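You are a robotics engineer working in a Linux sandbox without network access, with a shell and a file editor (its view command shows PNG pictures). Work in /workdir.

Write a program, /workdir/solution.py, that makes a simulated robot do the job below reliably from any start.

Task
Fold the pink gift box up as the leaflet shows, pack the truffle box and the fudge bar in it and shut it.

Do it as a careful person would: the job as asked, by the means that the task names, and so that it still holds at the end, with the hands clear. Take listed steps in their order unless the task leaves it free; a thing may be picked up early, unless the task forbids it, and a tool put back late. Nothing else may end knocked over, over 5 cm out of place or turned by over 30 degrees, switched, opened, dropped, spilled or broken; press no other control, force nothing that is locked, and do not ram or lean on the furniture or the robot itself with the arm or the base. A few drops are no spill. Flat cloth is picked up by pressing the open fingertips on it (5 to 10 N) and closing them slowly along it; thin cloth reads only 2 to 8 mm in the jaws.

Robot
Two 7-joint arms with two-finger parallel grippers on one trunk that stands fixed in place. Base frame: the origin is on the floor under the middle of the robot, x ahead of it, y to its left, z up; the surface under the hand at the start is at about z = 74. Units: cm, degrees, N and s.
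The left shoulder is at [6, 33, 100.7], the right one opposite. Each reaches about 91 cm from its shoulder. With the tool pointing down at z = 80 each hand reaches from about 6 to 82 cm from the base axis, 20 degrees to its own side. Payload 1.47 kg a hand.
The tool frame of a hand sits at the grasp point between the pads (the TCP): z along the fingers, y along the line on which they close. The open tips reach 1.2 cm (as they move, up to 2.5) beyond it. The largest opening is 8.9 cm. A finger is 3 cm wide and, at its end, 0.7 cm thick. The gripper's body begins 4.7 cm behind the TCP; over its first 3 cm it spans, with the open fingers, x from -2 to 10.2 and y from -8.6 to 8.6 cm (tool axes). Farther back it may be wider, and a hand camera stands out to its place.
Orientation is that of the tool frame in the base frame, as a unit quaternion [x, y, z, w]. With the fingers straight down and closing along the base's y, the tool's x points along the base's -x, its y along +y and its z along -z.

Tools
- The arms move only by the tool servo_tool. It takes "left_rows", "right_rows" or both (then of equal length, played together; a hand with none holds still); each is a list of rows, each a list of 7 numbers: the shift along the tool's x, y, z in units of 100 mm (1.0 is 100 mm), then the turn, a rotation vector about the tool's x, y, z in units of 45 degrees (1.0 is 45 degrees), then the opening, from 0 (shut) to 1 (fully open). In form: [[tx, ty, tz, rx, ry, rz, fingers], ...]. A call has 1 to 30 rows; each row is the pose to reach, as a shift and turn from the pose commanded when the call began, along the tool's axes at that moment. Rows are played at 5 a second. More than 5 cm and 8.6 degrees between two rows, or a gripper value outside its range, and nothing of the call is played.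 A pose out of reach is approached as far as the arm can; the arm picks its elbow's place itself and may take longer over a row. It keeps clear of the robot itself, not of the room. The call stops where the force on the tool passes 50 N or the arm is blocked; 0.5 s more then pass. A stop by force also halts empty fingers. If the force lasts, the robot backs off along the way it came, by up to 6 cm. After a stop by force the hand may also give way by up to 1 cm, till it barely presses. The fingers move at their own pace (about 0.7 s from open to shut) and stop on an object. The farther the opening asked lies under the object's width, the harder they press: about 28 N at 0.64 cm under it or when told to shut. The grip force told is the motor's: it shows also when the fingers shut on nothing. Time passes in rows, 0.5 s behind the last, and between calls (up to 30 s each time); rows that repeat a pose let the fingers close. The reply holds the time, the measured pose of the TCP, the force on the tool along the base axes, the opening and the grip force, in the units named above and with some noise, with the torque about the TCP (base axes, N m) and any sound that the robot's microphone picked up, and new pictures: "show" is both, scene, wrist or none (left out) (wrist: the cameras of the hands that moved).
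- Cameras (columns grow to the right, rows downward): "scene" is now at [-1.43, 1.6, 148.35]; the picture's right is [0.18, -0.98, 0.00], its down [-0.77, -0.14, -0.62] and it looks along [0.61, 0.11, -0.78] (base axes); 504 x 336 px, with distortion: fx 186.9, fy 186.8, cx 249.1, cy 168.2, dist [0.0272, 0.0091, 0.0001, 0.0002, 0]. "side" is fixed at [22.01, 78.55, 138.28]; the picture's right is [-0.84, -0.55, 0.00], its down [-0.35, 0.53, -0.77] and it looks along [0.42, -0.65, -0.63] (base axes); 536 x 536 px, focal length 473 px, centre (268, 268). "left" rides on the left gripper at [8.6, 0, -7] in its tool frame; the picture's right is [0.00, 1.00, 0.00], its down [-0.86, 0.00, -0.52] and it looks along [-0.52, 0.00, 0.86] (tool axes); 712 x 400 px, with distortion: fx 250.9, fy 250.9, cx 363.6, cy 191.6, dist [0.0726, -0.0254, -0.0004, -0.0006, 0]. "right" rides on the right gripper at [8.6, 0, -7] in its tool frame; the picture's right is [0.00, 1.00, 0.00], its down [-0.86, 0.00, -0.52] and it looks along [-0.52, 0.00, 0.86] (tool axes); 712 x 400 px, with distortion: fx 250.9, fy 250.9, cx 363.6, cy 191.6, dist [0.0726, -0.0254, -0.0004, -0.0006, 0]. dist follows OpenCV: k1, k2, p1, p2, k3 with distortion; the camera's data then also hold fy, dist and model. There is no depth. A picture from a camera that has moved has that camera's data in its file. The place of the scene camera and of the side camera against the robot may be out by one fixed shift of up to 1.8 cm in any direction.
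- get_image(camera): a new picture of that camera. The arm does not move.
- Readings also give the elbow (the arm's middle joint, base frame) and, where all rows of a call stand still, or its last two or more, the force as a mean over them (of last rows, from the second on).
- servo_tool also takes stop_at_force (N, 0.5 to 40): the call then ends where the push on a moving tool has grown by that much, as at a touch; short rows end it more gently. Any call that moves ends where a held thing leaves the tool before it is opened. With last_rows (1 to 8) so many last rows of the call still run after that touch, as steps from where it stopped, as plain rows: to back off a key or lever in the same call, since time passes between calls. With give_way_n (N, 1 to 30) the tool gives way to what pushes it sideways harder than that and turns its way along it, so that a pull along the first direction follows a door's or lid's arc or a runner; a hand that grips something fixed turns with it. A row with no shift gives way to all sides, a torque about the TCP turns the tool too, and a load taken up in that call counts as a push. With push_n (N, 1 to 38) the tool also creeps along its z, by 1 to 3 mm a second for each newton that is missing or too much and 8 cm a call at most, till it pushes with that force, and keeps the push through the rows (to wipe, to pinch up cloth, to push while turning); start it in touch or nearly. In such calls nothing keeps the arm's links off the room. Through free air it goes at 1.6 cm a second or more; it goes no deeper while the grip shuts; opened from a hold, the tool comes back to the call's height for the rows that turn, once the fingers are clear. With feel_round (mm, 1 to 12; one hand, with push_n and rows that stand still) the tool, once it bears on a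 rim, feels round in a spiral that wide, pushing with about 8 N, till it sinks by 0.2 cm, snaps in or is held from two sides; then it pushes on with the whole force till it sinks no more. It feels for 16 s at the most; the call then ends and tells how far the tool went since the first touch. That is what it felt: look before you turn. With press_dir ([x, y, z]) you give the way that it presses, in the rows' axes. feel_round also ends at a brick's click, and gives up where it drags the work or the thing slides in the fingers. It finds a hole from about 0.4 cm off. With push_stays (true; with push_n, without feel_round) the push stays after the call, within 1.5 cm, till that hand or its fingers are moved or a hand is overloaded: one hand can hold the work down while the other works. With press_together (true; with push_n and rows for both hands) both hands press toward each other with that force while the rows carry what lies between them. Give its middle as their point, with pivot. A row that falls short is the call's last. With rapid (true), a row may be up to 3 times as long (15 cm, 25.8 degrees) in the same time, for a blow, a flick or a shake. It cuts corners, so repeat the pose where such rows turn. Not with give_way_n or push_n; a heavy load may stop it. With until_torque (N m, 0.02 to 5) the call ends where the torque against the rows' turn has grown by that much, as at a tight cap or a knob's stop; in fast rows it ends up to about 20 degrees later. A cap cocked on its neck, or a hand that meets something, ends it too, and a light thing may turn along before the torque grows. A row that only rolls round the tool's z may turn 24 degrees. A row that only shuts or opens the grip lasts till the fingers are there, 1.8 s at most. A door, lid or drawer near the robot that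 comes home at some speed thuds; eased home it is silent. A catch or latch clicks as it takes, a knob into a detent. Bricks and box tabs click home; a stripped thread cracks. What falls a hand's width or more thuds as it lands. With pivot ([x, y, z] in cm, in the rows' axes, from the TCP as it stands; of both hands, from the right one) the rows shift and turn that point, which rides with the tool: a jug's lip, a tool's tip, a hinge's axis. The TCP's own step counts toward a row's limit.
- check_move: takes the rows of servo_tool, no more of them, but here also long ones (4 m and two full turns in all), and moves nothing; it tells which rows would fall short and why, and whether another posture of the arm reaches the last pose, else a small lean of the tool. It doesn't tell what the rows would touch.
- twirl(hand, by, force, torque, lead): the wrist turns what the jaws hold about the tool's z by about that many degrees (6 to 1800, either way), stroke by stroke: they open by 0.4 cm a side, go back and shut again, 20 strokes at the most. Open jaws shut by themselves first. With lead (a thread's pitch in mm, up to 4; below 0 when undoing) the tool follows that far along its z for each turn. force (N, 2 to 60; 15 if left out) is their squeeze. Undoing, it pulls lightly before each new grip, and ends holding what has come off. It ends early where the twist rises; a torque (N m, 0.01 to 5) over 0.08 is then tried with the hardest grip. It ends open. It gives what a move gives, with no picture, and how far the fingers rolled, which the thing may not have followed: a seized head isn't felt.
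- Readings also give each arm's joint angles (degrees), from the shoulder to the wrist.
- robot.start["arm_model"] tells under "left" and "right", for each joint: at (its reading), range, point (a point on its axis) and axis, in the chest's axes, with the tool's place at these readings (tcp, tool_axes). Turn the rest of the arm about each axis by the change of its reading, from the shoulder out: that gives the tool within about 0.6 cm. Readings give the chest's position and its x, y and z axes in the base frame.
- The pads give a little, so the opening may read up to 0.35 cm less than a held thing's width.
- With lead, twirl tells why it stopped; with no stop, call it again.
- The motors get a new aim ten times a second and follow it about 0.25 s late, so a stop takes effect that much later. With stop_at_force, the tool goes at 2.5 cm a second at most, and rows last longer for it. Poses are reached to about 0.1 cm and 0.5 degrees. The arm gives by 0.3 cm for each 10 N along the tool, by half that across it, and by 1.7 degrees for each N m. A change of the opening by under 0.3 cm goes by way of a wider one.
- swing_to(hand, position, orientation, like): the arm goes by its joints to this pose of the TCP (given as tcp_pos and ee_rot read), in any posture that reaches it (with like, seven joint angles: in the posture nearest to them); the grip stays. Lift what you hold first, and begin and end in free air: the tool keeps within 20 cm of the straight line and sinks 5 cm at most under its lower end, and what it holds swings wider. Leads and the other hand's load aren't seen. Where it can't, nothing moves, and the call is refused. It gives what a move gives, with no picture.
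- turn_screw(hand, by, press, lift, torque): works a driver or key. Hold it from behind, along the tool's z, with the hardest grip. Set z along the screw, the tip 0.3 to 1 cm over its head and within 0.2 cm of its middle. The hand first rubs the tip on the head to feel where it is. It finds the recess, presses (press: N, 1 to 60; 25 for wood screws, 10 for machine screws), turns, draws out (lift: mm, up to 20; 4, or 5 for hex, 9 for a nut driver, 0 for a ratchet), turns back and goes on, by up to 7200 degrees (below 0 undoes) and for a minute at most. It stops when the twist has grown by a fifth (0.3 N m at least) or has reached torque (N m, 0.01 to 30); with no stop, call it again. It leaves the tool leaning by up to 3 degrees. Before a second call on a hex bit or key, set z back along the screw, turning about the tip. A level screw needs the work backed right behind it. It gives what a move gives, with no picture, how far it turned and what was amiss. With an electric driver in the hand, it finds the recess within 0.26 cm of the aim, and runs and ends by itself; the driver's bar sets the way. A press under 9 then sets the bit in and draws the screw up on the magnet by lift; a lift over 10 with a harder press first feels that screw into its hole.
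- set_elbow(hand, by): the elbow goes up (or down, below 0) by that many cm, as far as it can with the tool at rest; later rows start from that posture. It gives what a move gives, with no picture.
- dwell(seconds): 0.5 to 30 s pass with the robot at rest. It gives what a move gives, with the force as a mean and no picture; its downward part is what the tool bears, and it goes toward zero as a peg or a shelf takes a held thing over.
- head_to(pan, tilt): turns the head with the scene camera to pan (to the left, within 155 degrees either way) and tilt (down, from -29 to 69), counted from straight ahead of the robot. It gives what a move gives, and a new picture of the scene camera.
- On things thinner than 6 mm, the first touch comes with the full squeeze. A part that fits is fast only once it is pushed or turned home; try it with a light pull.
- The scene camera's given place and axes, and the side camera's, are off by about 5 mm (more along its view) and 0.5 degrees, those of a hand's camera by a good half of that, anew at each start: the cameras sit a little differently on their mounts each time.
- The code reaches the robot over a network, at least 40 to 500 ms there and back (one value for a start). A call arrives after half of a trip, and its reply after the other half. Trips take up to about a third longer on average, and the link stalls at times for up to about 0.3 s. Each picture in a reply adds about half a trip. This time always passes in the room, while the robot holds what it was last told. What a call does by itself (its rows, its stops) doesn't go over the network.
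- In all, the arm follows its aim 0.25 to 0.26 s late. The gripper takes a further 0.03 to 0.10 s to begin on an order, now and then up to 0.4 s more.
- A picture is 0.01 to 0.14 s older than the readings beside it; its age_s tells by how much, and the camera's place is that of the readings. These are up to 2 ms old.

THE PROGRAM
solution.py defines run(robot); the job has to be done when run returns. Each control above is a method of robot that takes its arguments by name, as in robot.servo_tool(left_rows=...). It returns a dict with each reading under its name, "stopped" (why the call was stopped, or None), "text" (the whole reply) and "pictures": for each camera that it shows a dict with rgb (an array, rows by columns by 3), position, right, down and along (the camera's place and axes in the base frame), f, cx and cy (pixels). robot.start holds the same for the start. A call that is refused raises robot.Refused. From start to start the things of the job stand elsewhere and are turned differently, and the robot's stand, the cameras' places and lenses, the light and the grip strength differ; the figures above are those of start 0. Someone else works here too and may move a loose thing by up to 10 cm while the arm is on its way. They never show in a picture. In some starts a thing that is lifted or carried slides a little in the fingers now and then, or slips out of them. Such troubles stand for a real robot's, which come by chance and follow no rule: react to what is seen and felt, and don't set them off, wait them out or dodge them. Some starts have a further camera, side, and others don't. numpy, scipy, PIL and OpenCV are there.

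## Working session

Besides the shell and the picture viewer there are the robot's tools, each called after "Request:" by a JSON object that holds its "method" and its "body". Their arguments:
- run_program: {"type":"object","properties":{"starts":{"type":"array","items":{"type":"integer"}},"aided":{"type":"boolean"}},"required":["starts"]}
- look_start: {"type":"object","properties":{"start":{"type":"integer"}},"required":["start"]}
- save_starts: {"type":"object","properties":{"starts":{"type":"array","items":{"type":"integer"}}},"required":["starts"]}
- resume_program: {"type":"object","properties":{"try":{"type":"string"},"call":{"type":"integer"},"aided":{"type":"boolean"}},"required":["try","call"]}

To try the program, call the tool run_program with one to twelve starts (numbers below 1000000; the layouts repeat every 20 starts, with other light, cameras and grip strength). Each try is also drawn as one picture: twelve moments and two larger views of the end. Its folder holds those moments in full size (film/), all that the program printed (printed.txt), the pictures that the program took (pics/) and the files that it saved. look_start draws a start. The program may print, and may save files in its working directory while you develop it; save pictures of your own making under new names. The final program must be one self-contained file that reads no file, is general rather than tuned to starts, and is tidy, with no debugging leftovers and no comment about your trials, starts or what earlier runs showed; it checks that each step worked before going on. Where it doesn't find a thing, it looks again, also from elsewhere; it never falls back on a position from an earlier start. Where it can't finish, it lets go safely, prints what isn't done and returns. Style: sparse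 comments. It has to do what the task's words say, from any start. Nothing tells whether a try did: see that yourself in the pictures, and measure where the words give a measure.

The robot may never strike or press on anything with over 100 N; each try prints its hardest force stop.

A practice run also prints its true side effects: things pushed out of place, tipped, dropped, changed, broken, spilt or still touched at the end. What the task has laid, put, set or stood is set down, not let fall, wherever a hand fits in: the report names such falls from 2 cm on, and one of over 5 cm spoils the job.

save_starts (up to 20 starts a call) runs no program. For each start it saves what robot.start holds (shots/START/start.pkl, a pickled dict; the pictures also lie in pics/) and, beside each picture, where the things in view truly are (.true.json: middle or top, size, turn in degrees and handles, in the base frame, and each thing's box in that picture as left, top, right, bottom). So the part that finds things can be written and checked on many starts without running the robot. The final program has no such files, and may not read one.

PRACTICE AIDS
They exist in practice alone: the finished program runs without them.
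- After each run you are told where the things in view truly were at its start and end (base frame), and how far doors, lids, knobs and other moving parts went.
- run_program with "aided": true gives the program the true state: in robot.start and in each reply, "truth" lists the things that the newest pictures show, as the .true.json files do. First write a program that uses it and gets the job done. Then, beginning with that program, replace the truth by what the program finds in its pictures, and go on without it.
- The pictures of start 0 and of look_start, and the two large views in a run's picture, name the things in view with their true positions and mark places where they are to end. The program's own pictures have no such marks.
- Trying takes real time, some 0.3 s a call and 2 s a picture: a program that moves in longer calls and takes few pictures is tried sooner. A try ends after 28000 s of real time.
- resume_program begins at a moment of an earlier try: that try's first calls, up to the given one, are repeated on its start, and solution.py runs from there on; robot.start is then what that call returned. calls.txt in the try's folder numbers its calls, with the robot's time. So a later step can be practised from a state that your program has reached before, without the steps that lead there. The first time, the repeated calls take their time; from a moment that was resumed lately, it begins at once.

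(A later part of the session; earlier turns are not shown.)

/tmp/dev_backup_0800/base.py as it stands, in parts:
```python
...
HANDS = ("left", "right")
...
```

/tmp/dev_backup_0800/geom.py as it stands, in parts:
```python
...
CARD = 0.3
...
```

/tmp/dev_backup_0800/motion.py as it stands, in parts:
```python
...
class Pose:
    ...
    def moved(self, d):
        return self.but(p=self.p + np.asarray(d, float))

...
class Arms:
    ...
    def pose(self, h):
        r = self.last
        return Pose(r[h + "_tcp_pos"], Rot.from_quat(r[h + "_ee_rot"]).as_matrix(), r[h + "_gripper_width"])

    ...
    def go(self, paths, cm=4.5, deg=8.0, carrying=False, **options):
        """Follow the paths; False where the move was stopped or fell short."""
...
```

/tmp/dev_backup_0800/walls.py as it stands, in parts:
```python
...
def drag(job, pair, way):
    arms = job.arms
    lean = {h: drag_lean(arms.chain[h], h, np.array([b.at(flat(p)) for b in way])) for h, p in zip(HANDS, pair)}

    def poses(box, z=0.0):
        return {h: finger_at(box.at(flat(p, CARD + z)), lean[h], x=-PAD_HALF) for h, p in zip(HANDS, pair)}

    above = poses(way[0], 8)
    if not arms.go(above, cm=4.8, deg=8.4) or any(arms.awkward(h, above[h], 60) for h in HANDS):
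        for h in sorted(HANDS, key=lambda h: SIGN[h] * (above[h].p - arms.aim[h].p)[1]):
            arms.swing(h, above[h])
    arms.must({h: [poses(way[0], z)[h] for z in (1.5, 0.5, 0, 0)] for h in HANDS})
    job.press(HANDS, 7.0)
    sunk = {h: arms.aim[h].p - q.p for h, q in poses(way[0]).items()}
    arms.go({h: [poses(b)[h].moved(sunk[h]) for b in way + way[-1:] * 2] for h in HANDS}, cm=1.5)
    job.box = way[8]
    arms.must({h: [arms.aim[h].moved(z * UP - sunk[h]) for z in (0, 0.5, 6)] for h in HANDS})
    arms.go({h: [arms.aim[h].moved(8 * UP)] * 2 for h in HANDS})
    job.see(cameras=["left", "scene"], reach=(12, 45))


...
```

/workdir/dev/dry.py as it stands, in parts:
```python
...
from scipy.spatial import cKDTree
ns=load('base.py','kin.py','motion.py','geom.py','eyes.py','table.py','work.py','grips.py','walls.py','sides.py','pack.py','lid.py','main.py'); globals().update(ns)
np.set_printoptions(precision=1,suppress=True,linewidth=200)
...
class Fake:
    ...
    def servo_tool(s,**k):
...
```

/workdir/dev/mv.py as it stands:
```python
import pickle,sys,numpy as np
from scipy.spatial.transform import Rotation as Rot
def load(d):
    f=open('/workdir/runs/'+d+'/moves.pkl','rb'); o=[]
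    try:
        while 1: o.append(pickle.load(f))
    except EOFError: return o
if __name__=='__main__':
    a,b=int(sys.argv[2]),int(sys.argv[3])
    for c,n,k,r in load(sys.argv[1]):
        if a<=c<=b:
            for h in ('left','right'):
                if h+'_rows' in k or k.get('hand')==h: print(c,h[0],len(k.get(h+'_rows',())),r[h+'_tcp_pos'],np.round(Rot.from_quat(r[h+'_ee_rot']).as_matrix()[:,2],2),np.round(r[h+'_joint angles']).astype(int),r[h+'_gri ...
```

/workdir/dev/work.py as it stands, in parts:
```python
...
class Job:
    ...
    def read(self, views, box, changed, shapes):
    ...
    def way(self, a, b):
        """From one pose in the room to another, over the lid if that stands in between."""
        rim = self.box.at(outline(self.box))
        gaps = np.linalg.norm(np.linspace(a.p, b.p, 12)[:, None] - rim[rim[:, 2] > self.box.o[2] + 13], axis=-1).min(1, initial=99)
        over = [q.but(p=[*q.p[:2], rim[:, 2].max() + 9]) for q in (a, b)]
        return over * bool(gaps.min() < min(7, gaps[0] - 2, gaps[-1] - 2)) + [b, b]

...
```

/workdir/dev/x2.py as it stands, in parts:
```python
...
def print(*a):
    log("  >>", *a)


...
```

```bash
cd /workdir/dev; cat > /workdir/solution.py <<'E'
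import pickle, numpy as np, sys
sys.path.insert(0, "/workdir/dev")
from mv import load
def run(robot):
    k = [k for c, n, k, r in load("066_start27") if c == 20][0]
    L, R = np.array(k["left_rows"]), np.array(k["right_rows"])
    l0, r0 = np.zeros(7), np.zeros(7)
    for i in range(0, 30, 3):
        r = robot.servo_tool(left_rows=(L[i:i+3] - l0).tolist(), right_rows=(R[i:i+3] - r0).tolist(), show="scene" if i % 6 == 3 else "none")
        l0, r0 = L[i+2] * [1,1,1,1,1,1,0], R[i+2] * [1,1,1,1,1,1,0]
        print(i + 3, r["left_tcp_pos"], r["left_wrist_force"], r["right_tcp_pos"], r["right_wrist_force"], r["stopped"])
E
```

```text
(no output)
```

Request:
{"method": "resume_program", "body": {"try": "066_start27", "call": 19, "aided": true}}

```text
start 27: the program ran to its end; ended at 45 s after 10 calls; force stops 0; side effects: gift right side is still touched; picture: runs/067_start27/film.png
truly, at the start (base frame, cm): pink gift box middle [48.2, 17.1, 74.1], turned -87.0 degrees; truffle box middle [61.8, -11.3, 76.1], turned 131.0 degrees; pink gift box inside top [48.6, 17.2, 74.3], turned -87.0 degrees; fudge bar middle [54.0, -19.0, 76.1], turned 138.0 degrees; pink gift box front wall middle [38.4, 16.6, 74.1], turned to 0.0 degrees (shut 90.0, open 0.0); pink gift box left front ear middle [37.7, 30.0, 74.1], turned to -0.0 degrees (shut 90.0, open 0.0); pink gift box left outer wall middle [47.4, 31.1, 74.1], turned to 0.0 degrees (shut 90.0, open 0.0); pink gift box right inner wall middle [49.5, -3.7, 74.1], turned to 0.0 degrees (shut 90.0, open 0.0); marble slab middle [57.9, -15.2, 74.6], turned 135.0 degrees; pink gift box back wall middle [58.0, 17.7, 74.1], turned to -0.0 degrees (shut 90.0, open 0.0); pink gift box right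 front ear middle [39.4, 3.1, 74.1], turned to -0.0 degrees (shut 90.0, open 0.0); pink gift box right wall top middle [49.3, -0.3, 74.1], turned to 0.0 degrees (shut 90.0, open 0.0); pink gift box left wall top middle [47.2, 34.6, 74.1], turned to 0.0 degrees (shut 90.0, open 0.0); pink gift box right outer wall middle [49.0, 3.2, 74.1], turned to 0.0 degrees (shut 90.0, open 0.0); pink gift box left back ear middle [57.1, 31.2, 74.1], turned to 0.0 degrees (shut 90.0, open 0.0); pink gift box left inner wall middle [47.0, 38.0, 74.1], turned to 0.0 degrees (shut 90.0, open 0.0)
truly, at the end (base frame, cm): pink gift box middle [50.9, 19.6, 74.2], turned -55.0 degrees; truffle box middle [61.8, -11.3, 76.1], turned 131.0 degrees; pink gift box inside top [51.3, 19.8, 74.3], turned -55.0 degrees; fudge bar middle [54.0, -19.1, 76.1], turned 138.0 degrees; pink gift box right outer wall middle [58.9, 8.1, 74.1], turned to -0.0 degrees (shut 90.0, open 0.0); pink gift box right wall top middle [60.9, 5.2, 74.1], turned to 0.3 degrees (shut 90.0, open 0.0); pink gift box left inner wall middle [39.0, 36.7, 74.2], turned to -0.2 degrees (shut 90.0, open 0.0); pink gift box right inner wall middle [62.9, 2.4, 74.2], turned to 0.0 degrees (shut 90.0, open 0.0); pink gift box left wall top middle [40.9, 33.9, 74.2], turned to -0.1 degrees (shut 90.0, open 0.0); pink gift box right front ear middle [50.7, 3.0, 74.2], turned to 0.1 degrees (shut 90.0, open 0.0); pink gift box left outer wall middle [42.9, 31.1, 74.2], turned to 0.2 degrees (shut 90.0, open 0.0); pink gift box right back ear middle [66.6, 14.0, 74.2], turned to 0.1 degrees (shut 90.0, open 0.0); pink gift box left back ear middle [51.2, 36.2, 74.2], turned to 0.0 degrees (shut 90.0, open 0.0); pink gift box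 left front ear middle [35.3, 25.1, 74.2], turned to 0.0 degrees (shut 90.0, open 0.0); pink gift box front wall middle [42.9, 14.0, 74.2], turned to 0.1 degrees (shut 90.0, open 0.0); pink gift box back wall middle [59.0, 25.2, 74.2], turned to -0.0 degrees (shut 90.0, open 0.0)
truly, parts that move: pink gift box front wall turns from 90 (shut) to 0 (open) degrees: 0 at the start, 0 to 0.1 on the way, 0.1 at the end; pink gift box left front ear turns from 90 (shut) to 0 (open) degrees: -0 at the start, -0 to -0 on the way, 0 at the end; pink gift box left outer wall turns from 90 (shut) to 0 (open) degrees: 0 at the start, 0 to 0.2 on the way, 0.2 at the end; pink gift box right inner wall turns from 90 (shut) to 0 (open) degrees: 0 at the start, 0 to 0 on the way, 0 at the end; pink gift box back wall turns from 90 (shut) to 0 (open) degrees: -0 at the start, -0 to -0 on the way, -0 at the end; pink gift box right front ear turns from 90 (shut) to 0 (open) degrees: -0 at the start, -0.1 to 0.1 on the way, 0.1 at the end; pink gift box right wall top turns from 90 (shut) to 0 (open) degrees: 0 at the start, 0 to 0.3 on the way, 0.3 at the end; pink gift box left wall top turns from 90 (shut) to 0 (open) degrees: 0 at the start, -0.1 to 0 on the way, -0.1 at the end
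3 [66.46, 32.21, 77.13] [1.4, -2.2, 5.6] [39.78, 2.94, 77.11] [-2.9, 0.3, 10.0] None
6 [64.06, 34.93, 77.13] [2.0, -1.5, 5.5] [40.77, 2.83, 77.11] [-3.6, -0.6, 9.8] None
9 [61.64, 37.34, 77.05] [1.3, -0.7, 6.5] [41.92, 2.92, 77.12] [-3.2, -0.5, 8.4] None
12 [57.66, 40.23, 76.85] [1.3, -0.9, 4.4] [43.7, 3.01, 77.11] [-5.1, -0.5, 8.9] None
15 [54.08, 42.22, 76.86] [2.9, -1.1, 6.2] [45.72, 3.27, 77.12] [-2.9, -1.1, 7.4] None
18 [50.55, 43.4, 76.86] [4.3, -1.5, 7.9] [47.96, 3.79, 77.14] [-4.3, -1.4, 9.5] None
21 [47.07, 44.02, 76.85] [3.6, 0.4, 9.0] [50.36, 4.18, 77.12] [-4.4, -0.8, 8.4] None
24 [43.71, 43.79, 76.86] [3.0, 1.6, 8.3] [52.78, 4.68, 77.13] [-3.6, -1.8, 9.0] None
27 [40.6, 42.47, 76.85] [2.0, 2.3, 8.2] [55.29, 5.15, 77.12] [-4.1, -2.7, 9.4] None
30 [37.77, 40.48, 76.85] [3.0, 2.2, 6.9] [57.66, 5.85, 77.15] [-3.4, -0.4, 6.7] None
```

```bash
cd /workdir/dev; ./mk; cat /workdir/runs/067*/printed.txt; sed -n 14,21p /workdir/runs/066_start27/trace.txt | cut -c1-200
```

```text
3 [66.46, 32.21, 77.13] [1.4, -2.2, 5.6] [39.78, 2.94, 77.11] [-2.9, 0.3, 10.0] None
6 [64.06, 34.93, 77.13] [2.0, -1.5, 5.5] [40.77, 2.83, 77.11] [-3.6, -0.6, 9.8] None
9 [61.64, 37.34, 77.05] [1.3, -0.7, 6.5] [41.92, 2.92, 77.12] [-3.2, -0.5, 8.4] None
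12 [57.66, 40.23, 76.85] [1.3, -0.9, 4.4] [43.7, 3.01, 77.11] [-5.1, -0.5, 8.9] None
15 [54.08, 42.22, 76.86] [2.9, -1.1, 6.2] [45.72, 3.27, 77.12] [-2.9, -1.1, 7.4] None
18 [50.55, 43.4, 76.86] [4.3, -1.5, 7.9] [47.96, 3.79, 77.14] [-4.3, -1.4, 9.5] None
21 [47.07, 44.02, 76.85] [3.6, 0.4, 9.0] [50.36, 4.18, 77.12] [-4.4, -0.8, 8.4] None
24 [43.71, 43.79, 76.86] [3.0, 1.6, 8.3] [52.78, 4.68, 77.13] [-3.6, -1.8, 9.0] None
27 [40.6, 42.47, 76.85] [2.0, 2.3, 8.2] [55.29, 5.15, 77.12] [-4.1, -2.7, 9.4] None
30 [37.77, 40.48, 76.85] [3.0, 2.2, 6.9] [57.66, 5.85, 77.15] [-3.4, -0.4, 6.7] None
14 22.6 servo play<drag<place_blank<raise_front [('l', 9, 0.02, [0.1, 0.0, 0.2], '-14 39 10 85 25 62 -109'), ('r', 9, 0.02, [0.2, 0.1, -0.7], '39 5 11 142 46 10 -61')]
15 24.4 servo play<drag<place_blank<raise_front [('l', 5, 0.02, [-0.4, 0.1, -0.5], '-14 46 10 86 25 54 -112'), ('r', 5, 0.02, [-0.3, -0.5, -0.1], '32 21 22 134 82 -0 -98')]
16 26.1 servo play<press<drag<place_blank<raise_front [('l', 5, 0.02, [1.27, 0.17, 3.54], '-14 46 10 87 26 54 -113'), ('r', 5, 0.02, [0.11, -0.76, 3.04], '31 21 23 133 85 -1 -101')]
17 27.9 servo play<press<drag<place_blank<raise_front [('l', 5, 0.02, [2.45, -0.17, 5.75], '-14 46 10 87 26 53 -113'), ('r', 5, 0.02, [0.98, -0.04, 5.56], '31 21 23 133 87 -1 -103')]
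18 29.6 servo play<press<drag<place_blank<raise_front [('l', 5, 0.02, [1.49, -0.2, 7.13], '-14 46 10 87 26 53 -113'), ('r', 5, 0.02, [0.86, -0.64, 8.02], '31 21 23 133 87 -1 -103')]
19 31.3 servo play<press<drag<place_blank<raise_front [('l', 5, 0.02, [0.14, -0.34, 6.14], '-14 46 10 87 26 54 -113'), ('r', 5, 0.02, [0.53, -0.36, 7.66], '31 21 23 133 87 -1 -104')]
20 38.4 servo play<drag<place_blank<raise_front [('l', 30, 0.02, [-0.2, -1.4, 2.5], '-35 7 9 148 36 44 -146'), ('r', 30, 0.02, [0.7, 0.6, 1.9], '36 38 0 104 48 18 -74')]
21 40.0 servo play<drag<place_blank<raise_front [('l', 4, 0.02, [-1.0, 0.6, -0.1], '-35 -4 8 147 31 55 -139'), ('r', 4, 0.02, [-0.4, 0.4, -0.1], '40 31 -4 105 41 25 -65')]
```

```bash
cd /workdir/dev; python3 - <<'E'
s=open('walls.py').read()
s=s.replace('''    arms.go({h: [poses(b)[h].moved(sunk[h]) for b in way + way[-1:] * 2] for h in HANDS}, cm=1.5)
    job.box = way[8]
''','''    on_card = {h: arms.pose(h).p[2] - CARD / 2 for h in HANDS}
    for k in range(2, len(way), 2):
        went = arms.go({h: [poses(b)[h].moved(sunk[h]) for b in way[k - 1:k + 1]] for h in HANDS}, cm=1.5)
        if not went or any(arms.pose(h).p[2] < on_card[h] for h in HANDS):
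            break
    job.box = way[int(0.75 * k)]
''')
open('walls.py','w').write(s)
E
./mk; OMP_NUM_THREADS=1 timeout 200 python3 dry.py 17 2>&1| tail -3
```

```text
   76 fold_ears: l limit j7 [-7, 6, -4, 148, 87, 36, -138]
   117 roll_side: r sig 1.4 [89, 32, -32, 101, 157, -21, -88]
   122 park<roll_side: NEAR r:body 0.7
```

Request:
{"method": "run_program", "body": {"starts": [37,20,31,32,23,24,38,39], "aided": true}}

```text
start 37: the program ran to its end; ended at 700 s after 347 calls; force stops 0; side effects: none; picture: runs/068_start37/film.png
truly, at the start (base frame, cm): pink gift box middle [51.3, 15.0, 74.1], turned 9.0 degrees; truffle box middle [47.3, -14.4, 76.1], turned -72.0 degrees; pink gift box inside top [51.2, 15.4, 74.3], turned 9.0 degrees; fudge bar middle [57.6, -10.5, 76.1], turned -66.0 degrees; pink gift box left back ear middle [36.5, 22.5, 74.1], turned to 0.0 degrees (shut 90.0, open 0.0); pink gift box back wall middle [49.8, 24.7, 74.1], turned to -0.0 degrees (shut 90.0, open 0.0); pink gift box left lid wing middle [36.3, 32.5, 74.1], turned to 0.0 degrees (shut 90.0, open 0.0); pink gift box left outer wall middle [37.4, 12.9, 74.1], turned to 0.0 degrees (shut 90.0, open 0.0); pink gift box left wall top middle [34.0, 12.3, 74.1], turned to 0.0 degrees (shut 90.0, open 0.0); pink gift box lid middle [48.3, 34.2, 74.1], turned to 0.0 degrees (shut 90.0, open 0.0); marble slab middle [52.5, -12.5, 74.6], turned -69.0 degrees; pink gift box left inner wall middle [30.6, 11.8, 74.1], turned to 0.0 degrees (shut 90.0, open 0.0); pink gift box left front ear middle [39.4, 3.4, 74.1], turned to -0.0 degrees (shut 90.0, open 0.0); pink gift box tuck flap middle [46.9, 43.4, 74.1], turned to -0.0 degrees (shut 90.0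, open 0.0); pink gift box front wall middle [52.8, 5.3, 74.1], turned to 0.0 degrees (shut 90.0, open 0.0); pink gift box right back ear middle [63.1, 26.6, 74.1], turned to 0.0 degrees (shut 90.0, open 0.0)
truly, at the end (base frame, cm): pink gift box middle [52.0, 14.9, 74.1], turned -74.0 degrees; truffle box middle [51.3, 18.0, 75.2], turned 16.0 degrees; pink gift box inside top [52.4, 15.0, 74.3], turned -74.0 degrees; fudge bar middle [52.9, 11.8, 75.2], turned 16.0 degrees; marble slab middle [52.5, -12.5, 74.6], turned -69.0 degrees; pink gift box left wall top middle [49.1, 25.0, 80.5], turned to 79.8 degrees (shut 90.0, open 0.0); pink gift box right wall top middle [54.9, 4.8, 80.5], turned to 80.9 degrees (shut 90.0, open 0.0); pink gift box right front ear middle [51.3, 3.7, 77.3], turned to 89.6 degrees (shut 90.0, open 0.0); pink gift box left outer wall middle [49.0, 25.3, 77.3], turned to 89.6 degrees (shut 90.0, open 0.0); pink gift box left back ear middle [52.6, 26.0, 77.1], turned to 89.6 degrees (shut 90.0, open 0.0); pink gift box left lid wing middle [49.3, 24.2, 77.9], turned to 89.0 degrees (shut 90.0, open 0.0); pink gift box left inner wall middle [49.2, 24.6, 77.5], turned to 99.4 degrees (shut 90.0, open 0.0); pink gift box right outer wall middle [55.0, 4.5, 77.3], turned to 89.6 degrees (shut 90.0, open 0.0); pink gift box left front ear middle [45.5, 23.9, 77.3], turned to 89.6 degrees (shut 90.0, open 0.0); pink gift box right lid wing middle [54.7, 5.5, 77.9], turned to 89.0 degrees (shut 90.0, open 0.0); pink gift box right inner wall middle [54.8, 5.1, 77.5], turned to 98.4 degrees (shut 90.0, open 0.0)
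truly, parts that move: pink gift box left back ear turns from 90 (shut) to 0 (open) degrees: 0 at the start, -2.3 to 140.8 on the way, 89.6 at the end; pink gift box back wall turns from 90 (shut) to 0 (open) degrees: -0 at the start, -0 to 136.4 on the way, 91.2 at the end; pink gift box left lid wing turns from 90 (shut) to 0 (open) degrees: 0 at the start, -0.1 to 89.7 on the way, 89 at the end; pink gift box left outer wall turns from 90 (shut) to 0 (open) degrees: 0 at the start, -0.9 to 90.4 on the way, 89.6 at the end; pink gift box left wall top turns from 90 (shut) to 0 (open) degrees: 0 at the start, -0.2 to 92.1 on the way, 79.8 at the end; pink gift box lid turns from 90 (shut) to 0 (open) degrees: 0 at the start, -0.5 to 90.9 on the way, 90.8 at the end; pink gift box left inner wall turns from 90 (shut) to 0 (open) degrees: 0 at the start, 0 to 110.3 on the way, 99.4 at the end; pink gift box left front ear turns from 90 (shut) to 0 (open) degrees: -0 at the start, -58.2 to 164.7 on the way, 89.6 at the end

start 20: the program ran to its end; ended at 766 s after 395 calls; force stops 0; side effects: none; picture: runs/068_start20/film.png
truly, at the start (base frame, cm): pink gift box middle [53.9, 31.4, 74.1], turned -119.0 degrees; truffle box middle [66.0, -7.2, 76.1], turned 136.0 degrees; pink gift box inside top [54.2, 31.2, 74.3], turned -119.0 degrees; fudge bar middle [58.9, -15.5, 76.1], turned 143.0 degrees; pink gift box front wall middle [45.3, 36.1, 74.1], turned to 0.0 degrees (shut 90.0, open 0.0); pink gift box right front ear middle [38.9, 24.3, 74.1], turned to -0.0 degrees (shut 90.0, open 0.0); pink gift box left front ear middle [52.0, 47.9, 74.1], turned to -0.0 degrees (shut 90.0, open 0.0); pink gift box right outer wall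 middle [47.1, 19.2, 74.1], turned to 0.0 degrees (shut 90.0, open 0.0); pink gift box left outer wall middle [60.7, 43.6, 74.1], turned to 0.0 degrees (shut 90.0, open 0.0); pink gift box right wall top middle [45.4, 16.1, 74.1], turned to 0.0 degrees (shut 90.0, open 0.0); pink gift box back wall middle [62.5, 26.6, 74.1], turned to -0.0 degrees (shut 90.0, open 0.0); pink gift box left wall top middle [62.4, 46.6, 74.1], turned to 0.0 degrees (shut 90.0, open 0.0); pink gift box right inner wall middle [43.7, 13.1, 74.1], turned to 0.0 degrees (shut 90.0, open 0.0); marble slab middle [62.5, -11.3, 74.6], turned 139.0 degrees; pink gift box right back ear middle [55.8, 14.9, 74.1], turned to 0.0 degrees (shut 90.0, open 0.0); pink gift box left back ear middle [68.9, 38.4, 74.1], turned to 0.0 degrees (shut 90.0, open 0.0)
truly, at the end (base frame, cm): pink gift box middle [51.5, 13.0, 74.1], turned -75.0 degrees; truffle box middle [51.2, 16.5, 75.2], turned -166.0 degrees; fudge bar middle [52.6, 10.2, 75.2], turned -165.0 degrees; pink gift box left wall top middle [48.8, 23.1, 80.5], turned to 79.7 degrees (shut 90.0, open 0.0); pink gift box right wall top middle [54.2, 2.8, 80.5], turned to 81.1 degrees (shut 90.0, open 0.0); pink gift box right front ear middle [50.5, 1.8, 77.3], turned to 89.6 degrees (shut 90.0, open 0.0); pink gift box left outer wall middle [48.7, 23.4, 77.3], turned to 89.6 degrees (shut 90.0, open 0.0); pink gift box left back ear middle [52.3, 24.1, 77.1], turned to 89.6 degrees (shut 90.0, open 0.0); pink gift box left lid wing middle [49.0, 22.4, 77.9], turned to 89.1 degrees (shut 90.0, open 0.0); pink gift box left inner wall middle [48.9, 22.8, 77.5], turned to 99.5 degrees (shut 90.0, open 0.0); pink gift box right outer wall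 middle [54.3, 2.5, 77.3], turned to 89.6 degrees (shut 90.0, open 0.0); pink gift box right lid wing middle [54.0, 3.6, 77.9], turned to 89.0 degrees (shut 90.0, open 0.0); pink gift box left front ear middle [45.1, 22.1, 77.3], turned to 89.6 degrees (shut 90.0, open 0.0); pink gift box right inner wall middle [54.1, 3.2, 77.5], turned to 98.2 degrees (shut 90.0, open 0.0); marble slab middle [62.5, -11.3, 74.6], turned 139.0 degrees; pink gift box right back ear middle [57.7, 3.8, 77.1], turned to 89.6 degrees (shut 90.0, open 0.0)
truly, parts that move: pink gift box front wall turns from 90 (shut) to 0 (open) degrees: 0 at the start, 0 to 155.2 on the way, 86.6 at the end; pink gift box right front ear turns from 90 (shut) to 0 (open) degrees: -0 at the start, -57.3 to 168.8 on the way, 89.6 at the end; pink gift box left front ear turns from 90 (shut) to 0 (open) degrees: -0 at the start, -57.3 to 162.7 on the way, 89.6 at the end; pink gift box right outer wall turns from 90 (shut) to 0 (open) degrees: 0 at the start, 0 to 90.6 on the way, 89.6 at the end; pink gift box left outer wall turns from 90 (shut) to 0 (open) degrees: 0 at the start, -1.8 to 90.4 on the way, 89.6 at the end; pink gift box right wall top turns from 90 (shut) to 0 (open) degrees: 0 at the start, 0 to 95.8 on the way, 81.1 at the end; pink gift box back wall turns from 90 (shut) to 0 (open) degrees: -0 at the start, -0 to 136.6 on the way, 91 at the end; pink gift box left wall top turns from 90 (shut) to 0 (open) degrees: 0 at the start, -0.4 to 90.9 on the way, 79.7 at the end

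start 31: the program ran to its end; ended at 705 s after 337 calls; force stops 0; side effects: none; picture: runs/068_start31/film.png
truly, at the start (base frame, cm): pink gift box middle [48.2, 10.4, 74.1], turned -4.0 degrees; truffle box middle [60.8, -27.7, 76.1], turned 5.0 degrees; pink gift box inside top [48.3, 10.8, 74.3], turned -4.0 degrees; fudge bar middle [59.3, -16.9, 76.1], turned 11.0 degrees; pink gift box left back ear middle [35.5, 20.9, 74.1], turned to 0.0 degrees (shut 90.0, open 0.0); pink gift box back wall middle [48.9, 20.1, 74.1], turned to -0.0 degrees (shut 90.0, open 0.0); pink gift box left outer wall middle [34.3, 11.3, 74.1], turned to -0.0 degrees (shut 90.0, open 0.0); pink gift box left lid wing middle [37.6, 30.7, 74.1], turned to 0.0 degrees (shut 90.0, open 0.0); pink gift box lid middle [49.6, 29.8, 74.1], turned to 0.0 degrees (shut 90.0, open 0.0); pink gift box left wall top middle [30.8, 11.6, 74.1], turned to -0.0 degrees (shut 90.0, open 0.0); pink gift box left inner wall middle [27.4, 11.8, 74.1], turned to -0.0 degrees (shut 90.0, open 0.0); pink gift box left front ear middle [34.1, 1.6, 74.1], turned to -0.0 degrees (shut 90.0, open 0.0); pink gift box front wall middle [47.6, 0.6, 74.1], turned to 0.0 degrees (shut 90.0, open 0.0); pink gift box right back ear middle [62.4, 19.1, 74.1], turned to 0.0 degrees (shut 90.0, open 0.0); pink gift box tuck flap middle [50.2, 39.0, 74.1], turned to -0.0 degrees (shut 90.0, open 0.0); marble slab middle [60.1, -22.3, 74.6], turned 8.0 degrees
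truly, at the end (base frame, cm): pink gift box middle [51.6, 13.2, 74.1], turned -75.0 degrees; truffle box middle [50.7, 16.6, 75.2], turned 15.0 degrees; pink gift box inside top [52.0, 13.3, 74.3], turned -75.0 degrees; fudge bar middle [52.6, 10.3, 75.2], turned 15.0 degrees; pink gift box left wall top middle [48.8, 23.4, 80.5], turned to 79.5 degrees (shut 90.0, open 0.0); pink gift box right wall top middle [54.4, 3.1, 80.5], turned to 81.6 degrees (shut 90.0, open 0.0); pink gift box right front ear middle [50.8, 2.1, 77.3], turned to 89.6 degrees (shut 90.0, open 0.0); pink gift box left outer wall middle [48.7, 23.7, 77.3], turned to 89.6 degrees (shut 90.0, open 0.0); pink gift box left back ear middle [52.3, 24.3, 77.1], turned to 89.6 degrees (shut 90.0, open 0.0); pink gift box left lid wing middle [49.0, 22.6, 77.9], turned to 89.0 degrees (shut 90.0, open 0.0); pink gift box left inner wall middle [48.9, 23.0, 77.5], turned to 99.8 degrees (shut 90.0, open 0.0); pink gift box right outer wall middle [54.5, 2.8, 77.3], turned to 89.6 degrees (shut 90.0, open 0.0); pink gift box left front ear middle [45.2, 22.3, 77.3], turned to 89.6 degrees (shut 90.0, open 0.0); pink gift box right lid wing middle [54.2, 3.8, 77.9], turned to 89.0 degrees (shut 90.0, open 0.0); pink gift box right inner wall middle [54.3, 3.4, 77.4], turned to 97.7 degrees (shut 90.0, open 0.0); marble slab middle [60.1, -22.3, 74.6], turned 8.0 degrees
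truly, parts that move: pink gift box left back ear turns from 90 (shut) to 0 (open) degrees: 0 at the start, -2.7 to 138.5 on the way, 89.6 at the end; pink gift box back wall turns from 90 (shut) to 0 (open) degrees: -0 at the start, -0 to 136.8 on the way, 91.2 at the end; pink gift box left outer wall turns from 90 (shut) to 0 (open) degrees: -0 at the start, -0.9 to 90.5 on the way, 89.6 at the end; pink gift box left lid wing turns from 90 (shut) to 0 (open) degrees: 0 at the start, -0.1 to 89.1 on the way, 89 at the end; pink gift box lid turns from 90 (shut) to 0 (open) degrees: 0 at the start, -0.4 to 90.9 on the way, 90.8 at the end; pink gift box left wall top turns from 90 (shut) to 0 (open) degrees: -0 at the start, -0.2 to 91.1 on the way, 79.5 at the end; pink gift box left inner wall turns from 90 (shut) to 0 (open) degrees: -0 at the start, -0 to 110 on the way, 99.8 at the end; pink gift box left front ear turns from 90 (shut) to 0 (open) degrees: -0 at the start, -70.8 to 164.7 on the way, 89.6 at the end

start 32: the program ran to its end; ended at 724 s after 361 calls; force stops 0; side effects: none; picture: runs/068_start32/film.png
truly, at the start (base frame, cm): pink gift box middle [43.0, 17.3, 74.1], turned 8.0 degrees; truffle box middle [41.6, -28.4, 76.1], turned 84.0 degrees; pink gift box inside top [42.9, 17.7, 74.3], turned 8.0 degrees; fudge bar middle [30.6, -27.8, 76.1], turned 90.0 degrees; pink gift box front wall middle [44.3, 7.6, 74.1], turned to 0.0 degrees (shut 90.0, open 0.0); pink gift box right outer wall middle [56.8, 19.2, 74.1], turned to 0.0 degrees (shut 90.0, open 0.0); pink gift box right front ear middle [57.6, 9.6, 74.1], turned to -0.0 degrees (shut 90.0, open 0.0); pink gift box back wall middle [41.6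, 27.1, 74.1], turned to -0.0 degrees (shut 90.0, open 0.0); pink gift box right wall top middle [60.3, 19.7, 74.1], turned to 0.0 degrees (shut 90.0, open 0.0); pink gift box right back ear middle [55.0, 28.8, 74.1], turned to 0.0 degrees (shut 90.0, open 0.0); pink gift box right inner wall middle [63.7, 20.2, 74.1], turned to 0.0 degrees (shut 90.0, open 0.0); pink gift box left outer wall middle [29.1, 15.4, 74.1], turned to 0.0 degrees (shut 90.0, open 0.0); pink gift box left front ear middle [30.9, 5.9, 74.1], turned to -0.0 degrees (shut 90.0, open 0.0); marble slab middle [36.1, -28.1, 74.6], turned 87.0 degrees; pink gift box left back ear middle [28.3, 25.1, 74.1], turned to 0.0 degrees (shut 90.0, open 0.0); pink gift box left wall top middle [25.6, 14.9, 74.1], turned to 0.0 degrees (shut 90.0, open 0.0)
truly, at the end (base frame, cm): pink gift box middle [50.7, 14.8, 74.1], turned -78.0 degrees; truffle box middle [50.8, 18.0, 75.2], turned -169.0 degrees; pink gift box inside top [51.1, 14.9, 74.3], turned -78.0 degrees; fudge bar middle [51.9, 11.9, 75.2], turned -169.0 degrees; pink gift box left lid wing middle [51.6, 26.3, 86.5], turned to 52.5 degrees (shut 90.0, open 0.0); pink gift box right lid wing middle [56.1, 4.6, 86.5], turned to 53.3 degrees (shut 90.0, open 0.0); pink gift box left wall top middle [48.6, 25.1, 80.5], turned to 79.9 degrees (shut 90.0, open 0.0); pink gift box left outer wall middle [48.5, 25.4, 77.3], turned to 89.6 degrees (shut 90.0, open 0.0); pink gift box right wall top middle [52.8, 4.5, 80.5], turned to 80.7 degrees (shut 90.0, open 0.0); pink gift box left back ear middle [52.1, 25.8, 77.1], turned to 89.6 degrees (shut 90.0, open 0.0); pink gift box left inner wall middle [48.6, 24.7, 77.5], turned to 99.3 degrees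 (shut 90.0, open 0.0); pink gift box left front ear middle [44.8, 24.3, 77.3], turned to 89.6 degrees (shut 90.0, open 0.0); pink gift box right front ear middle [49.1, 3.7, 77.3], turned to 89.6 degrees (shut 90.0, open 0.0); pink gift box tuck flap middle [53.8, 15.4, 95.9], turned to -0.9 degrees (shut 90.0, open 0.0); pink gift box right outer wall middle [52.9, 4.2, 77.3], turned to 89.6 degrees (shut 90.0, open 0.0); pink gift box right inner wall middle [52.8, 4.8, 77.5], turned to 98.5 degrees (shut 90.0, open 0.0)
truly, parts that move: pink gift box front wall turns from 90 (shut) to 0 (open) degrees: 0 at the start, 0 to 157 on the way, 87.2 at the end; pink gift box right outer wall turns from 90 (shut) to 0 (open) degrees: 0 at the start, 0 to 90.9 on the way, 89.6 at the end; pink gift box right front ear turns from 90 (shut) to 0 (open) degrees: -0 at the start, -63.3 to 164 on the way, 89.6 at the end; pink gift box back wall turns from 90 (shut) to 0 (open) degrees: -0 at the start, -0 to 136.1 on the way, 91 at the end; pink gift box right wall top turns from 90 (shut) to 0 (open) degrees: 0 at the start, 0 to 80.8 on the way, 80.7 at the end; pink gift box right back ear turns from 90 (shut) to 0 (open) degrees: 0 at the start, -2 to 136.8 on the way, 89.6 at the end; pink gift box right inner wall turns from 90 (shut) to 0 (open) degrees: 0 at the start, 0 to 111.1 on the way, 98.5 at the end; pink gift box left outer wall turns from 90 (shut) to 0 (open) degrees: 0 at the start, -0.9 to 90.4 on the way, 89.6 at the end

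start 23: the program ran to its end; ended at 227 s after 115 calls; force stops 0; side effects: none; picture: runs/068_start23/film.png
truly, at the start (base frame, cm): pink gift box middle [54.6, 8.3, 74.1], turned -74.0 degrees; truffle box middle [62.2, -25.9, 76.1], turned -57.0 degrees; pink gift box inside top [55.0, 8.4, 74.3], turned -74.0 degrees; fudge bar middle [71.0, -19.3, 76.1], turned -50.0 degrees; pink gift box left front ear middle [41.6, 18.6, 74.1], turned to -0.0 degrees (shut 90.0, open 0.0); pink gift box left outer wall middle [50.8, 21.8, 74.1], turned to 0.0 degrees (shut 90.0, open 0.0); pink gift box left wall top middle [49.9, 25.1, 74.1], turned to 0.0 degrees (shut 90.0, open 0.0); pink gift box left inner wall middle [48.9, 28.4, 74.1], turned to 0.0 degrees (shut 90.0, open 0.0); pink gift box front wall middle [45.2, 5.6, 74.1], turned to 0.0 degrees (shut 90.0, open 0.0); pink gift box left back ear middle [60.3, 23.9, 74.1], turned to 0.0 degrees (shut 90.0, open 0.0); pink gift box back wall middle [64.1, 11.0, 74.1], turned to -0.0 degrees (shut 90.0, open 0.0); pink gift box right front ear middle [49.0, -7.3, 74.1], turned to -0.0 degrees (shut 90.0, open 0.0); pink gift box left lid wing middle [70.2, 25.2, 74.1], turned to 0.0 degrees (shut 90.0, open 0.0); pink gift box right outer wall middle [58.4, -5.2, 74.1], turned to 0.0 degrees (shut 90.0, open 0.0); pink gift box lid middle [73.3, 13.6, 74.1], turned to 0.0 degrees (shut 90.0, open 0.0); pink gift box right wall top middle [59.4, -8.5, 74.1], turned to 0.0 degrees (shut 90.0, open 0.0)
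truly, at the end (base frame, cm): pink gift box middle [56.2, 16.0, 75.6], turned -3.0 degrees; truffle box middle [62.2, -25.9, 76.1], turned -57.0 degrees; pink gift box inside top [56.2, 16.4, 75.7], turned -3.0 degrees; fudge bar middle [71.0, -19.3, 76.1], turned -50.0 degrees; pink gift box lid middle [57.2, 35.3, 74.2], turned to -0.4 degrees (shut 90.0, open 0.0); pink gift box left lid wing middle [45.1, 36.1, 74.2], turned to 0.1 degrees (shut 90.0, open 0.0); pink gift box tuck flap middle [57.7, 44.5, 74.2], turned to 0.1 degrees (shut 90.0, open 0.0); pink gift box back wall middle [56.7, 25.6, 74.2], turned to 13.0 degrees (shut 90.0, open 0.0); pink gift box left back ear middle [43.2, 26.2, 74.2], turned to 0.0 degrees (shut 90.0, open 0.0); pink gift box front wall middle [55.8, 9.8, 80.2], turned to 82.5 degrees (shut 90.0, open 0.0); pink gift box left front ear middle [42.6, 9.3, 80.2], turned to -24.8 degrees (shut 90.0, open 0.0); pink gift box right lid wing middle [69.2, 34.8, 74.2], turned to 0.3 degrees (shut 90.0, open 0.0); marble slab middle [66.6, -22.6, 74.6], turned -53.0 degrees; pink gift box right front ear middle [69.0, 7.9, 80.2], turned to -24.8 degrees (shut 90.0, open 0.0); pink gift box left outer wall middle [42.2, 16.7, 75.7], turned to 0.3 degrees (shut 90.0, open 0.0); pink gift box right back ear middle [70.1, 24.8, 74.2], turned to 0.2 degrees (shut 90.0, open 0.0)
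truly, parts that move: pink gift box left front ear turns from 90 (shut) to 0 (open) degrees: -0 at the start, -69.4 to 0.1 on the way, -24.8 at the end; pink gift box left outer wall turns from 90 (shut) to 0 (open) degrees: 0 at the start, -0.9 to 1.4 on the way, 0.3 at the end; pink gift box left wall top turns from 90 (shut) to 0 (open) degrees: 0 at the start, -0.2 to 0.3 on the way, -0 at the end; pink gift box left inner wall turns from 90 (shut) to 0 (open) degrees: 0 at the start, 0 to 0.6 on the way, 0 at the end; pink gift box front wall turns from 90 (shut) to 0 (open) degrees: 0 at the start, 0 to 158.7 on the way, 82.5 at the end; pink gift box left back ear turns from 90 (shut) to 0 (open) degrees: 0 at the start, 0 to 0.1 on the way, 0 at the end; pink gift box back wall turns from 90 (shut) to 0 (open) degrees: -0 at the start, -0 to 13 on the way, 13 at the end; pink gift box right front ear turns from 90 (shut) to 0 (open) degrees: -0 at the start, -69.4 to 0.2 on the way, -24.8 at the end

start 24: the program ran to its end; ended at 783 s after 349 calls; force stops 0; side effects: none; picture: runs/068_start24/film.png
truly, at the start (base frame, cm): pink gift box middle [52.1, 18.2, 74.1], turned -63.0 degrees; truffle box middle [64.8, -26.9, 76.1], turned -4.0 degrees; pink gift box inside top [52.4, 18.4, 74.3], turned -63.0 degrees; fudge bar middle [65.0, -15.9, 76.1], turned 3.0 degrees; pink gift box left outer wall middle [45.8, 30.7, 74.1], turned to 0.0 degrees (shut 90.0, open 0.0); pink gift box left wall top middle [44.3, 33.9, 74.1], turned to 0.0 degrees (shut 90.0, open 0.0); pink gift box left front ear middle [37.4, 26.0, 74.1], turned to -0.0 degrees (shut 90.0, open 0.0); pink gift box left inner wall middle [42.7,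 36.9, 74.1], turned to 0.0 degrees (shut 90.0, open 0.0); pink gift box front wall middle [43.3, 13.8, 74.1], turned to 0.0 degrees (shut 90.0, open 0.0); pink gift box left back ear middle [54.7, 34.6, 74.1], turned to 0.0 degrees (shut 90.0, open 0.0); pink gift box back wall middle [60.9, 22.6, 74.1], turned to -0.0 degrees (shut 90.0, open 0.0); pink gift box left lid wing middle [64.2, 37.8, 74.1], turned to 0.0 degrees (shut 90.0, open 0.0); pink gift box lid middle [69.5, 26.9, 74.1], turned to 0.0 degrees (shut 90.0, open 0.0); pink gift box right outer wall middle [58.3, 5.7, 74.1], turned to 0.0 degrees (shut 90.0, open 0.0); pink gift box right front ear middle [49.5, 1.8, 74.1], turned to -0.0 degrees (shut 90.0, open 0.0); pink gift box right back ear middle [66.8, 10.5, 74.1], turned to 0.0 degrees (shut 90.0, open 0.0)
truly, at the end (base frame, cm): pink gift box middle [51.2, 13.1, 74.1], turned -75.0 degrees; truffle box middle [50.8, 16.3, 75.2], turned 15.0 degrees; pink gift box inside top [51.6, 13.2, 74.3], turned -75.0 degrees; fudge bar middle [52.6, 10.1, 75.2], turned 15.0 degrees; pink gift box left wall top middle [48.5, 23.2, 80.5], turned to 80.3 degrees (shut 90.0, open 0.0); pink gift box right wall top middle [54.0, 2.9, 80.5], turned to 82.3 degrees (shut 90.0, open 0.0); pink gift box right front ear middle [50.3, 1.9, 77.3], turned to 89.6 degrees (shut 90.0, open 0.0); pink gift box left outer wall middle [48.4, 23.5, 77.3], turned to 89.6 degrees (shut 90.0, open 0.0); pink gift box left back ear middle [52.0, 24.2, 77.1], turned to 89.6 degrees (shut 90.0, open 0.0); pink gift box left lid wing middle [48.7, 22.5, 77.9], turned to 89.0 degrees (shut 90.0, open 0.0); pink gift box left inner wall middle [48.6, 22.9, 77.5], turned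 to 98.9 degrees (shut 90.0, open 0.0); pink gift box right outer wall middle [54.1, 2.6, 77.3], turned to 89.6 degrees (shut 90.0, open 0.0); pink gift box left front ear middle [44.8, 22.2, 77.3], turned to 89.6 degrees (shut 90.0, open 0.0); pink gift box right lid wing middle [53.7, 3.7, 77.9], turned to 89.0 degrees (shut 90.0, open 0.0); pink gift box right inner wall middle [53.9, 3.3, 77.4], turned to 97.0 degrees (shut 90.0, open 0.0); pink gift box right back ear middle [57.4, 3.9, 77.1], turned to 89.6 degrees (shut 90.0, open 0.0)
truly, parts that move: pink gift box left outer wall turns from 90 (shut) to 0 (open) degrees: 0 at the start, -1.1 to 90.5 on the way, 89.6 at the end; pink gift box left wall top turns from 90 (shut) to 0 (open) degrees: 0 at the start, -0.2 to 91.6 on the way, 80.3 at the end; pink gift box left front ear turns from 90 (shut) to 0 (open) degrees: -0 at the start, -65.2 to 164.3 on the way, 89.6 at the end; pink gift box left inner wall turns from 90 (shut) to 0 (open) degrees: 0 at the start, 0 to 109.4 on the way, 98.9 at the end; pink gift box front wall turns from 90 (shut) to 0 (open) degrees: 0 at the start, 0 to 157.5 on the way, 87.2 at the end; pink gift box left back ear turns from 90 (shut) to 0 (open) degrees: 0 at the start, -2.5 to 137.7 on the way, 89.6 at the end; pink gift box back wall turns from 90 (shut) to 0 (open) degrees: -0 at the start, -0 to 136.7 on the way, 91.2 at the end; pink gift box left lid wing turns from 90 (shut) to 0 (open) degrees: 0 at the start, -0.2 to 89 on the way, 89 at the end

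start 38: the program ran to its end; ended at 777 s after 378 calls; force stops 0; side effects: none; picture: runs/068_start38/film.png
truly, at the start (base frame, cm): pink gift box middle [54.0, 12.5, 74.1], turned -107.0 degrees; truffle box middle [57.1, -30.4, 76.1], turned 51.0 degrees; pink gift box inside top [54.4, 12.4, 74.3], turned -107.0 degrees; fudge bar middle [48.2, -24.0, 76.1], turned 58.0 degrees; pink gift box front wall middle [44.7, 15.3, 74.1], turned to 0.0 degrees (shut 90.0, open 0.0); pink gift box right front ear middle [40.9, 2.4, 74.1], turned to -0.0 degrees (shut 90.0, open 0.0); pink gift box right outer wall middle [50.0, -0.9, 74.1], turned to 0.0 degrees (shut 90.0, open 0.0); pink gift box right wall top middle [49.0, -4.2, 74.1], turned to 0.0 degrees (shut 90.0, open 0.0); pink gift box left front ear middle [48.7, 28.2, 74.1], turned to -0.0 degrees (shut 90.0, open 0.0); marble slab middle [52.7, -27.2, 74.6], turned 55.0 degrees; pink gift box right inner wall middle [48.0, -7.5, 74.1], turned to 0.0 degrees (shut 90.0, open 0.0); pink gift box back wall middle [63.4, 9.6, 74.1], turned to -0.0 degrees (shut 90.0, open 0.0); pink gift box left outer wall middle [58.1, 25.9, 74.1], turned to 0.0 degrees (shut 90.0, open 0.0); pink gift box right back ear middle [59.4, -3.2, 74.1], turned to 0.0 degrees (shut 90.0, open 0.0); pink gift box left wall top middle [59.1, 29.2, 74.1], turned to 0.0 degrees (shut 90.0, open 0.0); pink gift box left back ear middle [67.2, 22.6, 74.1], turned to 0.0 degrees (shut 90.0, open 0.0)
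truly, at the end (base frame, cm): pink gift box middle [50.9, 13.2, 74.1], turned -75.0 degrees; truffle box middle [50.1, 16.3, 75.2], turned -164.0 degrees; pink gift box inside top [51.3, 13.3, 74.3], turned -75.0 degrees; fudge bar middle [51.7, 10.3, 75.2], turned -164.0 degrees; pink gift box left wall top middle [48.1, 23.3, 80.4], turned to 92.2 degrees (shut 90.0, open 0.0); pink gift box right wall top middle [53.7, 3.0, 80.4], turned to 92.0 degrees (shut 90.0, open 0.0); pink gift box right front ear middle [50.0, 2.0, 77.3], turned to 89.6 degrees (shut 90.0, open 0.0); pink gift box left outer wall middle [48.0, 23.7, 77.3], turned to 89.6 degrees (shut 90.0, open 0.0); pink gift box left back ear middle [51.6, 24.3, 77.1], turned to 89.6 degrees (shut 90.0, open 0.0); pink gift box left lid wing middle [48.3, 22.6, 77.9], turned to 89.0 degrees (shut 90.0, open 0.0); pink gift box left inner wall middle [48.2, 23.0, 77.3], turned to 87.1 degrees (shut 90.0, open 0.0); pink gift box right outer wall middle [53.7, 2.7, 77.3], turned to 89.6 degrees (shut 90.0, open 0.0); pink gift box right lid wing middle [53.4, 3.8, 77.9], turned to 89.0 degrees (shut 90.0, open 0.0); pink gift box left front ear middle [44.5, 22.3, 77.3], turned to 89.6 degrees (shut 90.0, open 0.0); pink gift box right inner wall middle [53.6, 3.4, 77.3], turned to 87.4 degrees (shut 90.0, open 0.0); marble slab middle [52.7, -27.2, 74.6], turned 55.0 degrees
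truly, parts that move: pink gift box front wall turns from 90 (shut) to 0 (open) degrees: 0 at the start, 0 to 158.4 on the way, 87.4 at the end; pink gift box right front ear turns from 90 (shut) to 0 (open) degrees: -0 at the start, -68.7 to 167.1 on the way, 89.6 at the end; pink gift box right outer wall turns from 90 (shut) to 0 (open) degrees: 0 at the start, -0.1 to 90.5 on the way, 89.6 at the end; pink gift box right wall top turns from 90 (shut) to 0 (open) degrees: 0 at the start, 0 to 97.3 on the way, 92 at the end; pink gift box left front ear turns from 90 (shut) to 0 (open) degrees: -0 at the start, -68.7 to 165.7 on the way, 89.6 at the end; pink gift box right inner wall turns from 90 (shut) to 0 (open) degrees: 0 at the start, 0 to 109.6 on the way, 87.4 at the end; pink gift box back wall turns from 90 (shut) to 0 (open) degrees: -0 at the start, -0 to 136.8 on the way, 91.1 at the end; pink gift box left outer wall turns from 90 (shut) to 0 (open) degrees: 0 at the start, -1.4 to 90.4 on the way, 89.6 at the end

start 39: the program ran to its end; ended at 802 s after 358 calls; force stops 0; side effects: none; picture: runs/068_start39/film.png
truly, at the start (base frame, cm): pink gift box middle [52.3, 14.4, 74.1], turned -114.0 degrees; truffle box middle [46.0, -23.3, 76.1], turned -86.0 degrees; pink gift box inside top [52.7, 14.3, 74.3], turned -114.0 degrees; fudge bar middle [56.9, -21.9, 76.1], turned -79.0 degrees; pink gift box front wall middle [43.4, 18.3, 74.1], turned to 0.0 degrees (shut 90.0, open 0.0); pink gift box right front ear middle [38.1, 5.9, 74.1], turned to -0.0 degrees (shut 90.0, open 0.0); pink gift box right outer wall middle [46.7, 1.6, 74.1], turned to 0.0 degrees (shut 90.0, open 0.0); pink gift box left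 front ear middle [48.8, 30.6, 74.1], turned to -0.0 degrees (shut 90.0, open 0.0); pink gift box right wall top middle [45.3, -1.6, 74.1], turned to 0.0 degrees (shut 90.0, open 0.0); marble slab middle [51.5, -22.6, 74.6], turned -83.0 degrees; pink gift box back wall middle [61.3, 10.5, 74.1], turned to -0.0 degrees (shut 90.0, open 0.0); pink gift box left outer wall middle [57.9, 27.2, 74.1], turned to 0.0 degrees (shut 90.0, open 0.0); pink gift box right inner wall middle [43.9, -4.8, 74.1], turned to 0.0 degrees (shut 90.0, open 0.0); pink gift box right back ear middle [55.8, -1.8, 74.1], turned to 0.0 degrees (shut 90.0, open 0.0); pink gift box left wall top middle [59.3, 30.4, 74.1], turned to 0.0 degrees (shut 90.0, open 0.0); pink gift box left back ear middle [66.6, 22.9, 74.1], turned to 0.0 degrees (shut 90.0, open 0.0)
truly, at the end (base frame, cm): pink gift box middle [51.2, 13.2, 74.1], turned -75.0 degrees; truffle box middle [50.6, 16.4, 75.2], turned 15.0 degrees; pink gift box inside top [51.6, 13.3, 74.3], turned -75.0 degrees; fudge bar middle [52.5, 10.3, 75.2], turned 16.0 degrees; pink gift box left wall top middle [48.4, 23.3, 80.5], turned to 80.2 degrees (shut 90.0, open 0.0); pink gift box right wall top middle [54.0, 3.0, 80.5], turned to 82.3 degrees (shut 90.0, open 0.0); marble slab middle [51.5, -22.6, 74.6], turned -83.0 degrees; pink gift box right front ear middle [50.3, 2.0, 77.3], turned to 89.6 degrees (shut 90.0, open 0.0); pink gift box left outer wall middle [48.3, 23.6, 77.3], turned to 89.6 degrees (shut 90.0, open 0.0); pink gift box left back ear middle [51.9, 24.3, 77.1], turned to 89.6 degrees (shut 90.0, open 0.0); pink gift box left lid wing middle [48.6, 22.5, 77.9], turned to 89.0 degrees (shut 90.0, open 0.0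); pink gift box left inner wall middle [48.5, 22.9, 77.5], turned to 99.1 degrees (shut 90.0, open 0.0); pink gift box right outer wall middle [54.1, 2.7, 77.3], turned to 89.6 degrees (shut 90.0, open 0.0); pink gift box right lid wing middle [53.8, 3.8, 77.9], turned to 89.0 degrees (shut 90.0, open 0.0); pink gift box left front ear middle [44.7, 22.3, 77.3], turned to 89.6 degrees (shut 90.0, open 0.0); pink gift box right inner wall middle [53.9, 3.4, 77.4], turned to 97.0 degrees (shut 90.0, open 0.0)
truly, parts that move: pink gift box front wall turns from 90 (shut) to 0 (open) degrees: 0 at the start, 0 to 157.4 on the way, 87.1 at the end; pink gift box right front ear turns from 90 (shut) to 0 (open) degrees: -0 at the start, -65 to 166.1 on the way, 89.6 at the end; pink gift box right outer wall turns from 90 (shut) to 0 (open) degrees: 0 at the start, 0 to 90.5 on the way, 89.6 at the end; pink gift box left front ear turns from 90 (shut) to 0 (open) degrees: -0 at the start, -65 to 165.3 on the way, 89.6 at the end; pink gift box right wall top turns from 90 (shut) to 0 (open) degrees: 0 at the start, 0 to 98.7 on the way, 82.3 at the end; pink gift box back wall turns from 90 (shut) to 0 (open) degrees: -0 at the start, -0 to 136.8 on the way, 91.2 at the end; pink gift box left outer wall turns from 90 (shut) to 0 (open) degrees: 0 at the start, -1.1 to 90.4 on the way, 89.6 at the end; pink gift box right inner wall turns from 90 (shut) to 0 (open) degrees: 0 at the start, 0 to 109.6 on the way, 97 at the end
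```

```bash
cd /workdir/dev; ./ls4 068 | grep -v "latch True"
```

```text
== 068_start20
  overhang -0.5 true [-0.1 -0.7  0.2]
  overhang 0.0 true [-0.  -0.   0.4]
#9 shutting the lid @333 t=618 (56,18,-75)
DONE @395 t=766 real=899 cpu=65
== 068_start23
  >> folding the back wall up: the back wall stayed flat
  >> folding the back wall up: the right hand missed the card
FAILED folding the back wall up 115
== 068_start24
  overhang 0.0 true [-0.   0.1  0.2]
  overhang 0.1 true [-0.   0.2  0.2]
#9 shutting the lid @288 t=620 (49,14,-89)
DONE @349 t=782 real=914 cpu=60
== 068_start31
  overhang -0.1 true [-0.  -0.3  0.1]
  overhang 0.3 true [-0.   0.1  0.1]
#9 shutting the lid @275 t=553 (47,18,-89)
DONE @337 t=705 real=818 cpu=62
== 068_start32
  >> folding the back wall up: the back wall stayed flat
  overhang -0.6 true [ 0.1 -0.5  0.3]
  overhang -0.1 true [-0.1 -0.4  0.2]
#9 shutting the lid @312 t=615 (49,14,-88)
  >> shutting the lid: the wings sprang out
  >> shutting the lid: the left or right hand was held up
FAILED shutting the lid 361
== 068_start37
  overhang -0.2 true [-0.1  0.1  0.1]
  overhang -0.1 true [ 0.2 -0.2  0.3]
#9 shutting the lid @298 t=573 (52,15,-75)
DONE @347 t=699 real=800 cpu=59
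== 068_start38
  >> packing the truffle box: the right hand was held up
  overhang 0.1 true [-0.   0.  -0.1]
  overhang 0.3 true [-0.   0.2  0.1]
#9 shutting the lid @316 t=625 (49,17,-88)
DONE @378 t=776 real=926 cpu=63
== 068_start39
  overhang 0.1 true [-0.2  0.1  0.4]
  overhang -0.2 true [ 0.2 -0.2 -0. ]
#9 shutting the lid @297 t=640 (49,14,-91)
DONE @358 t=801 real=913 cpu=61
```

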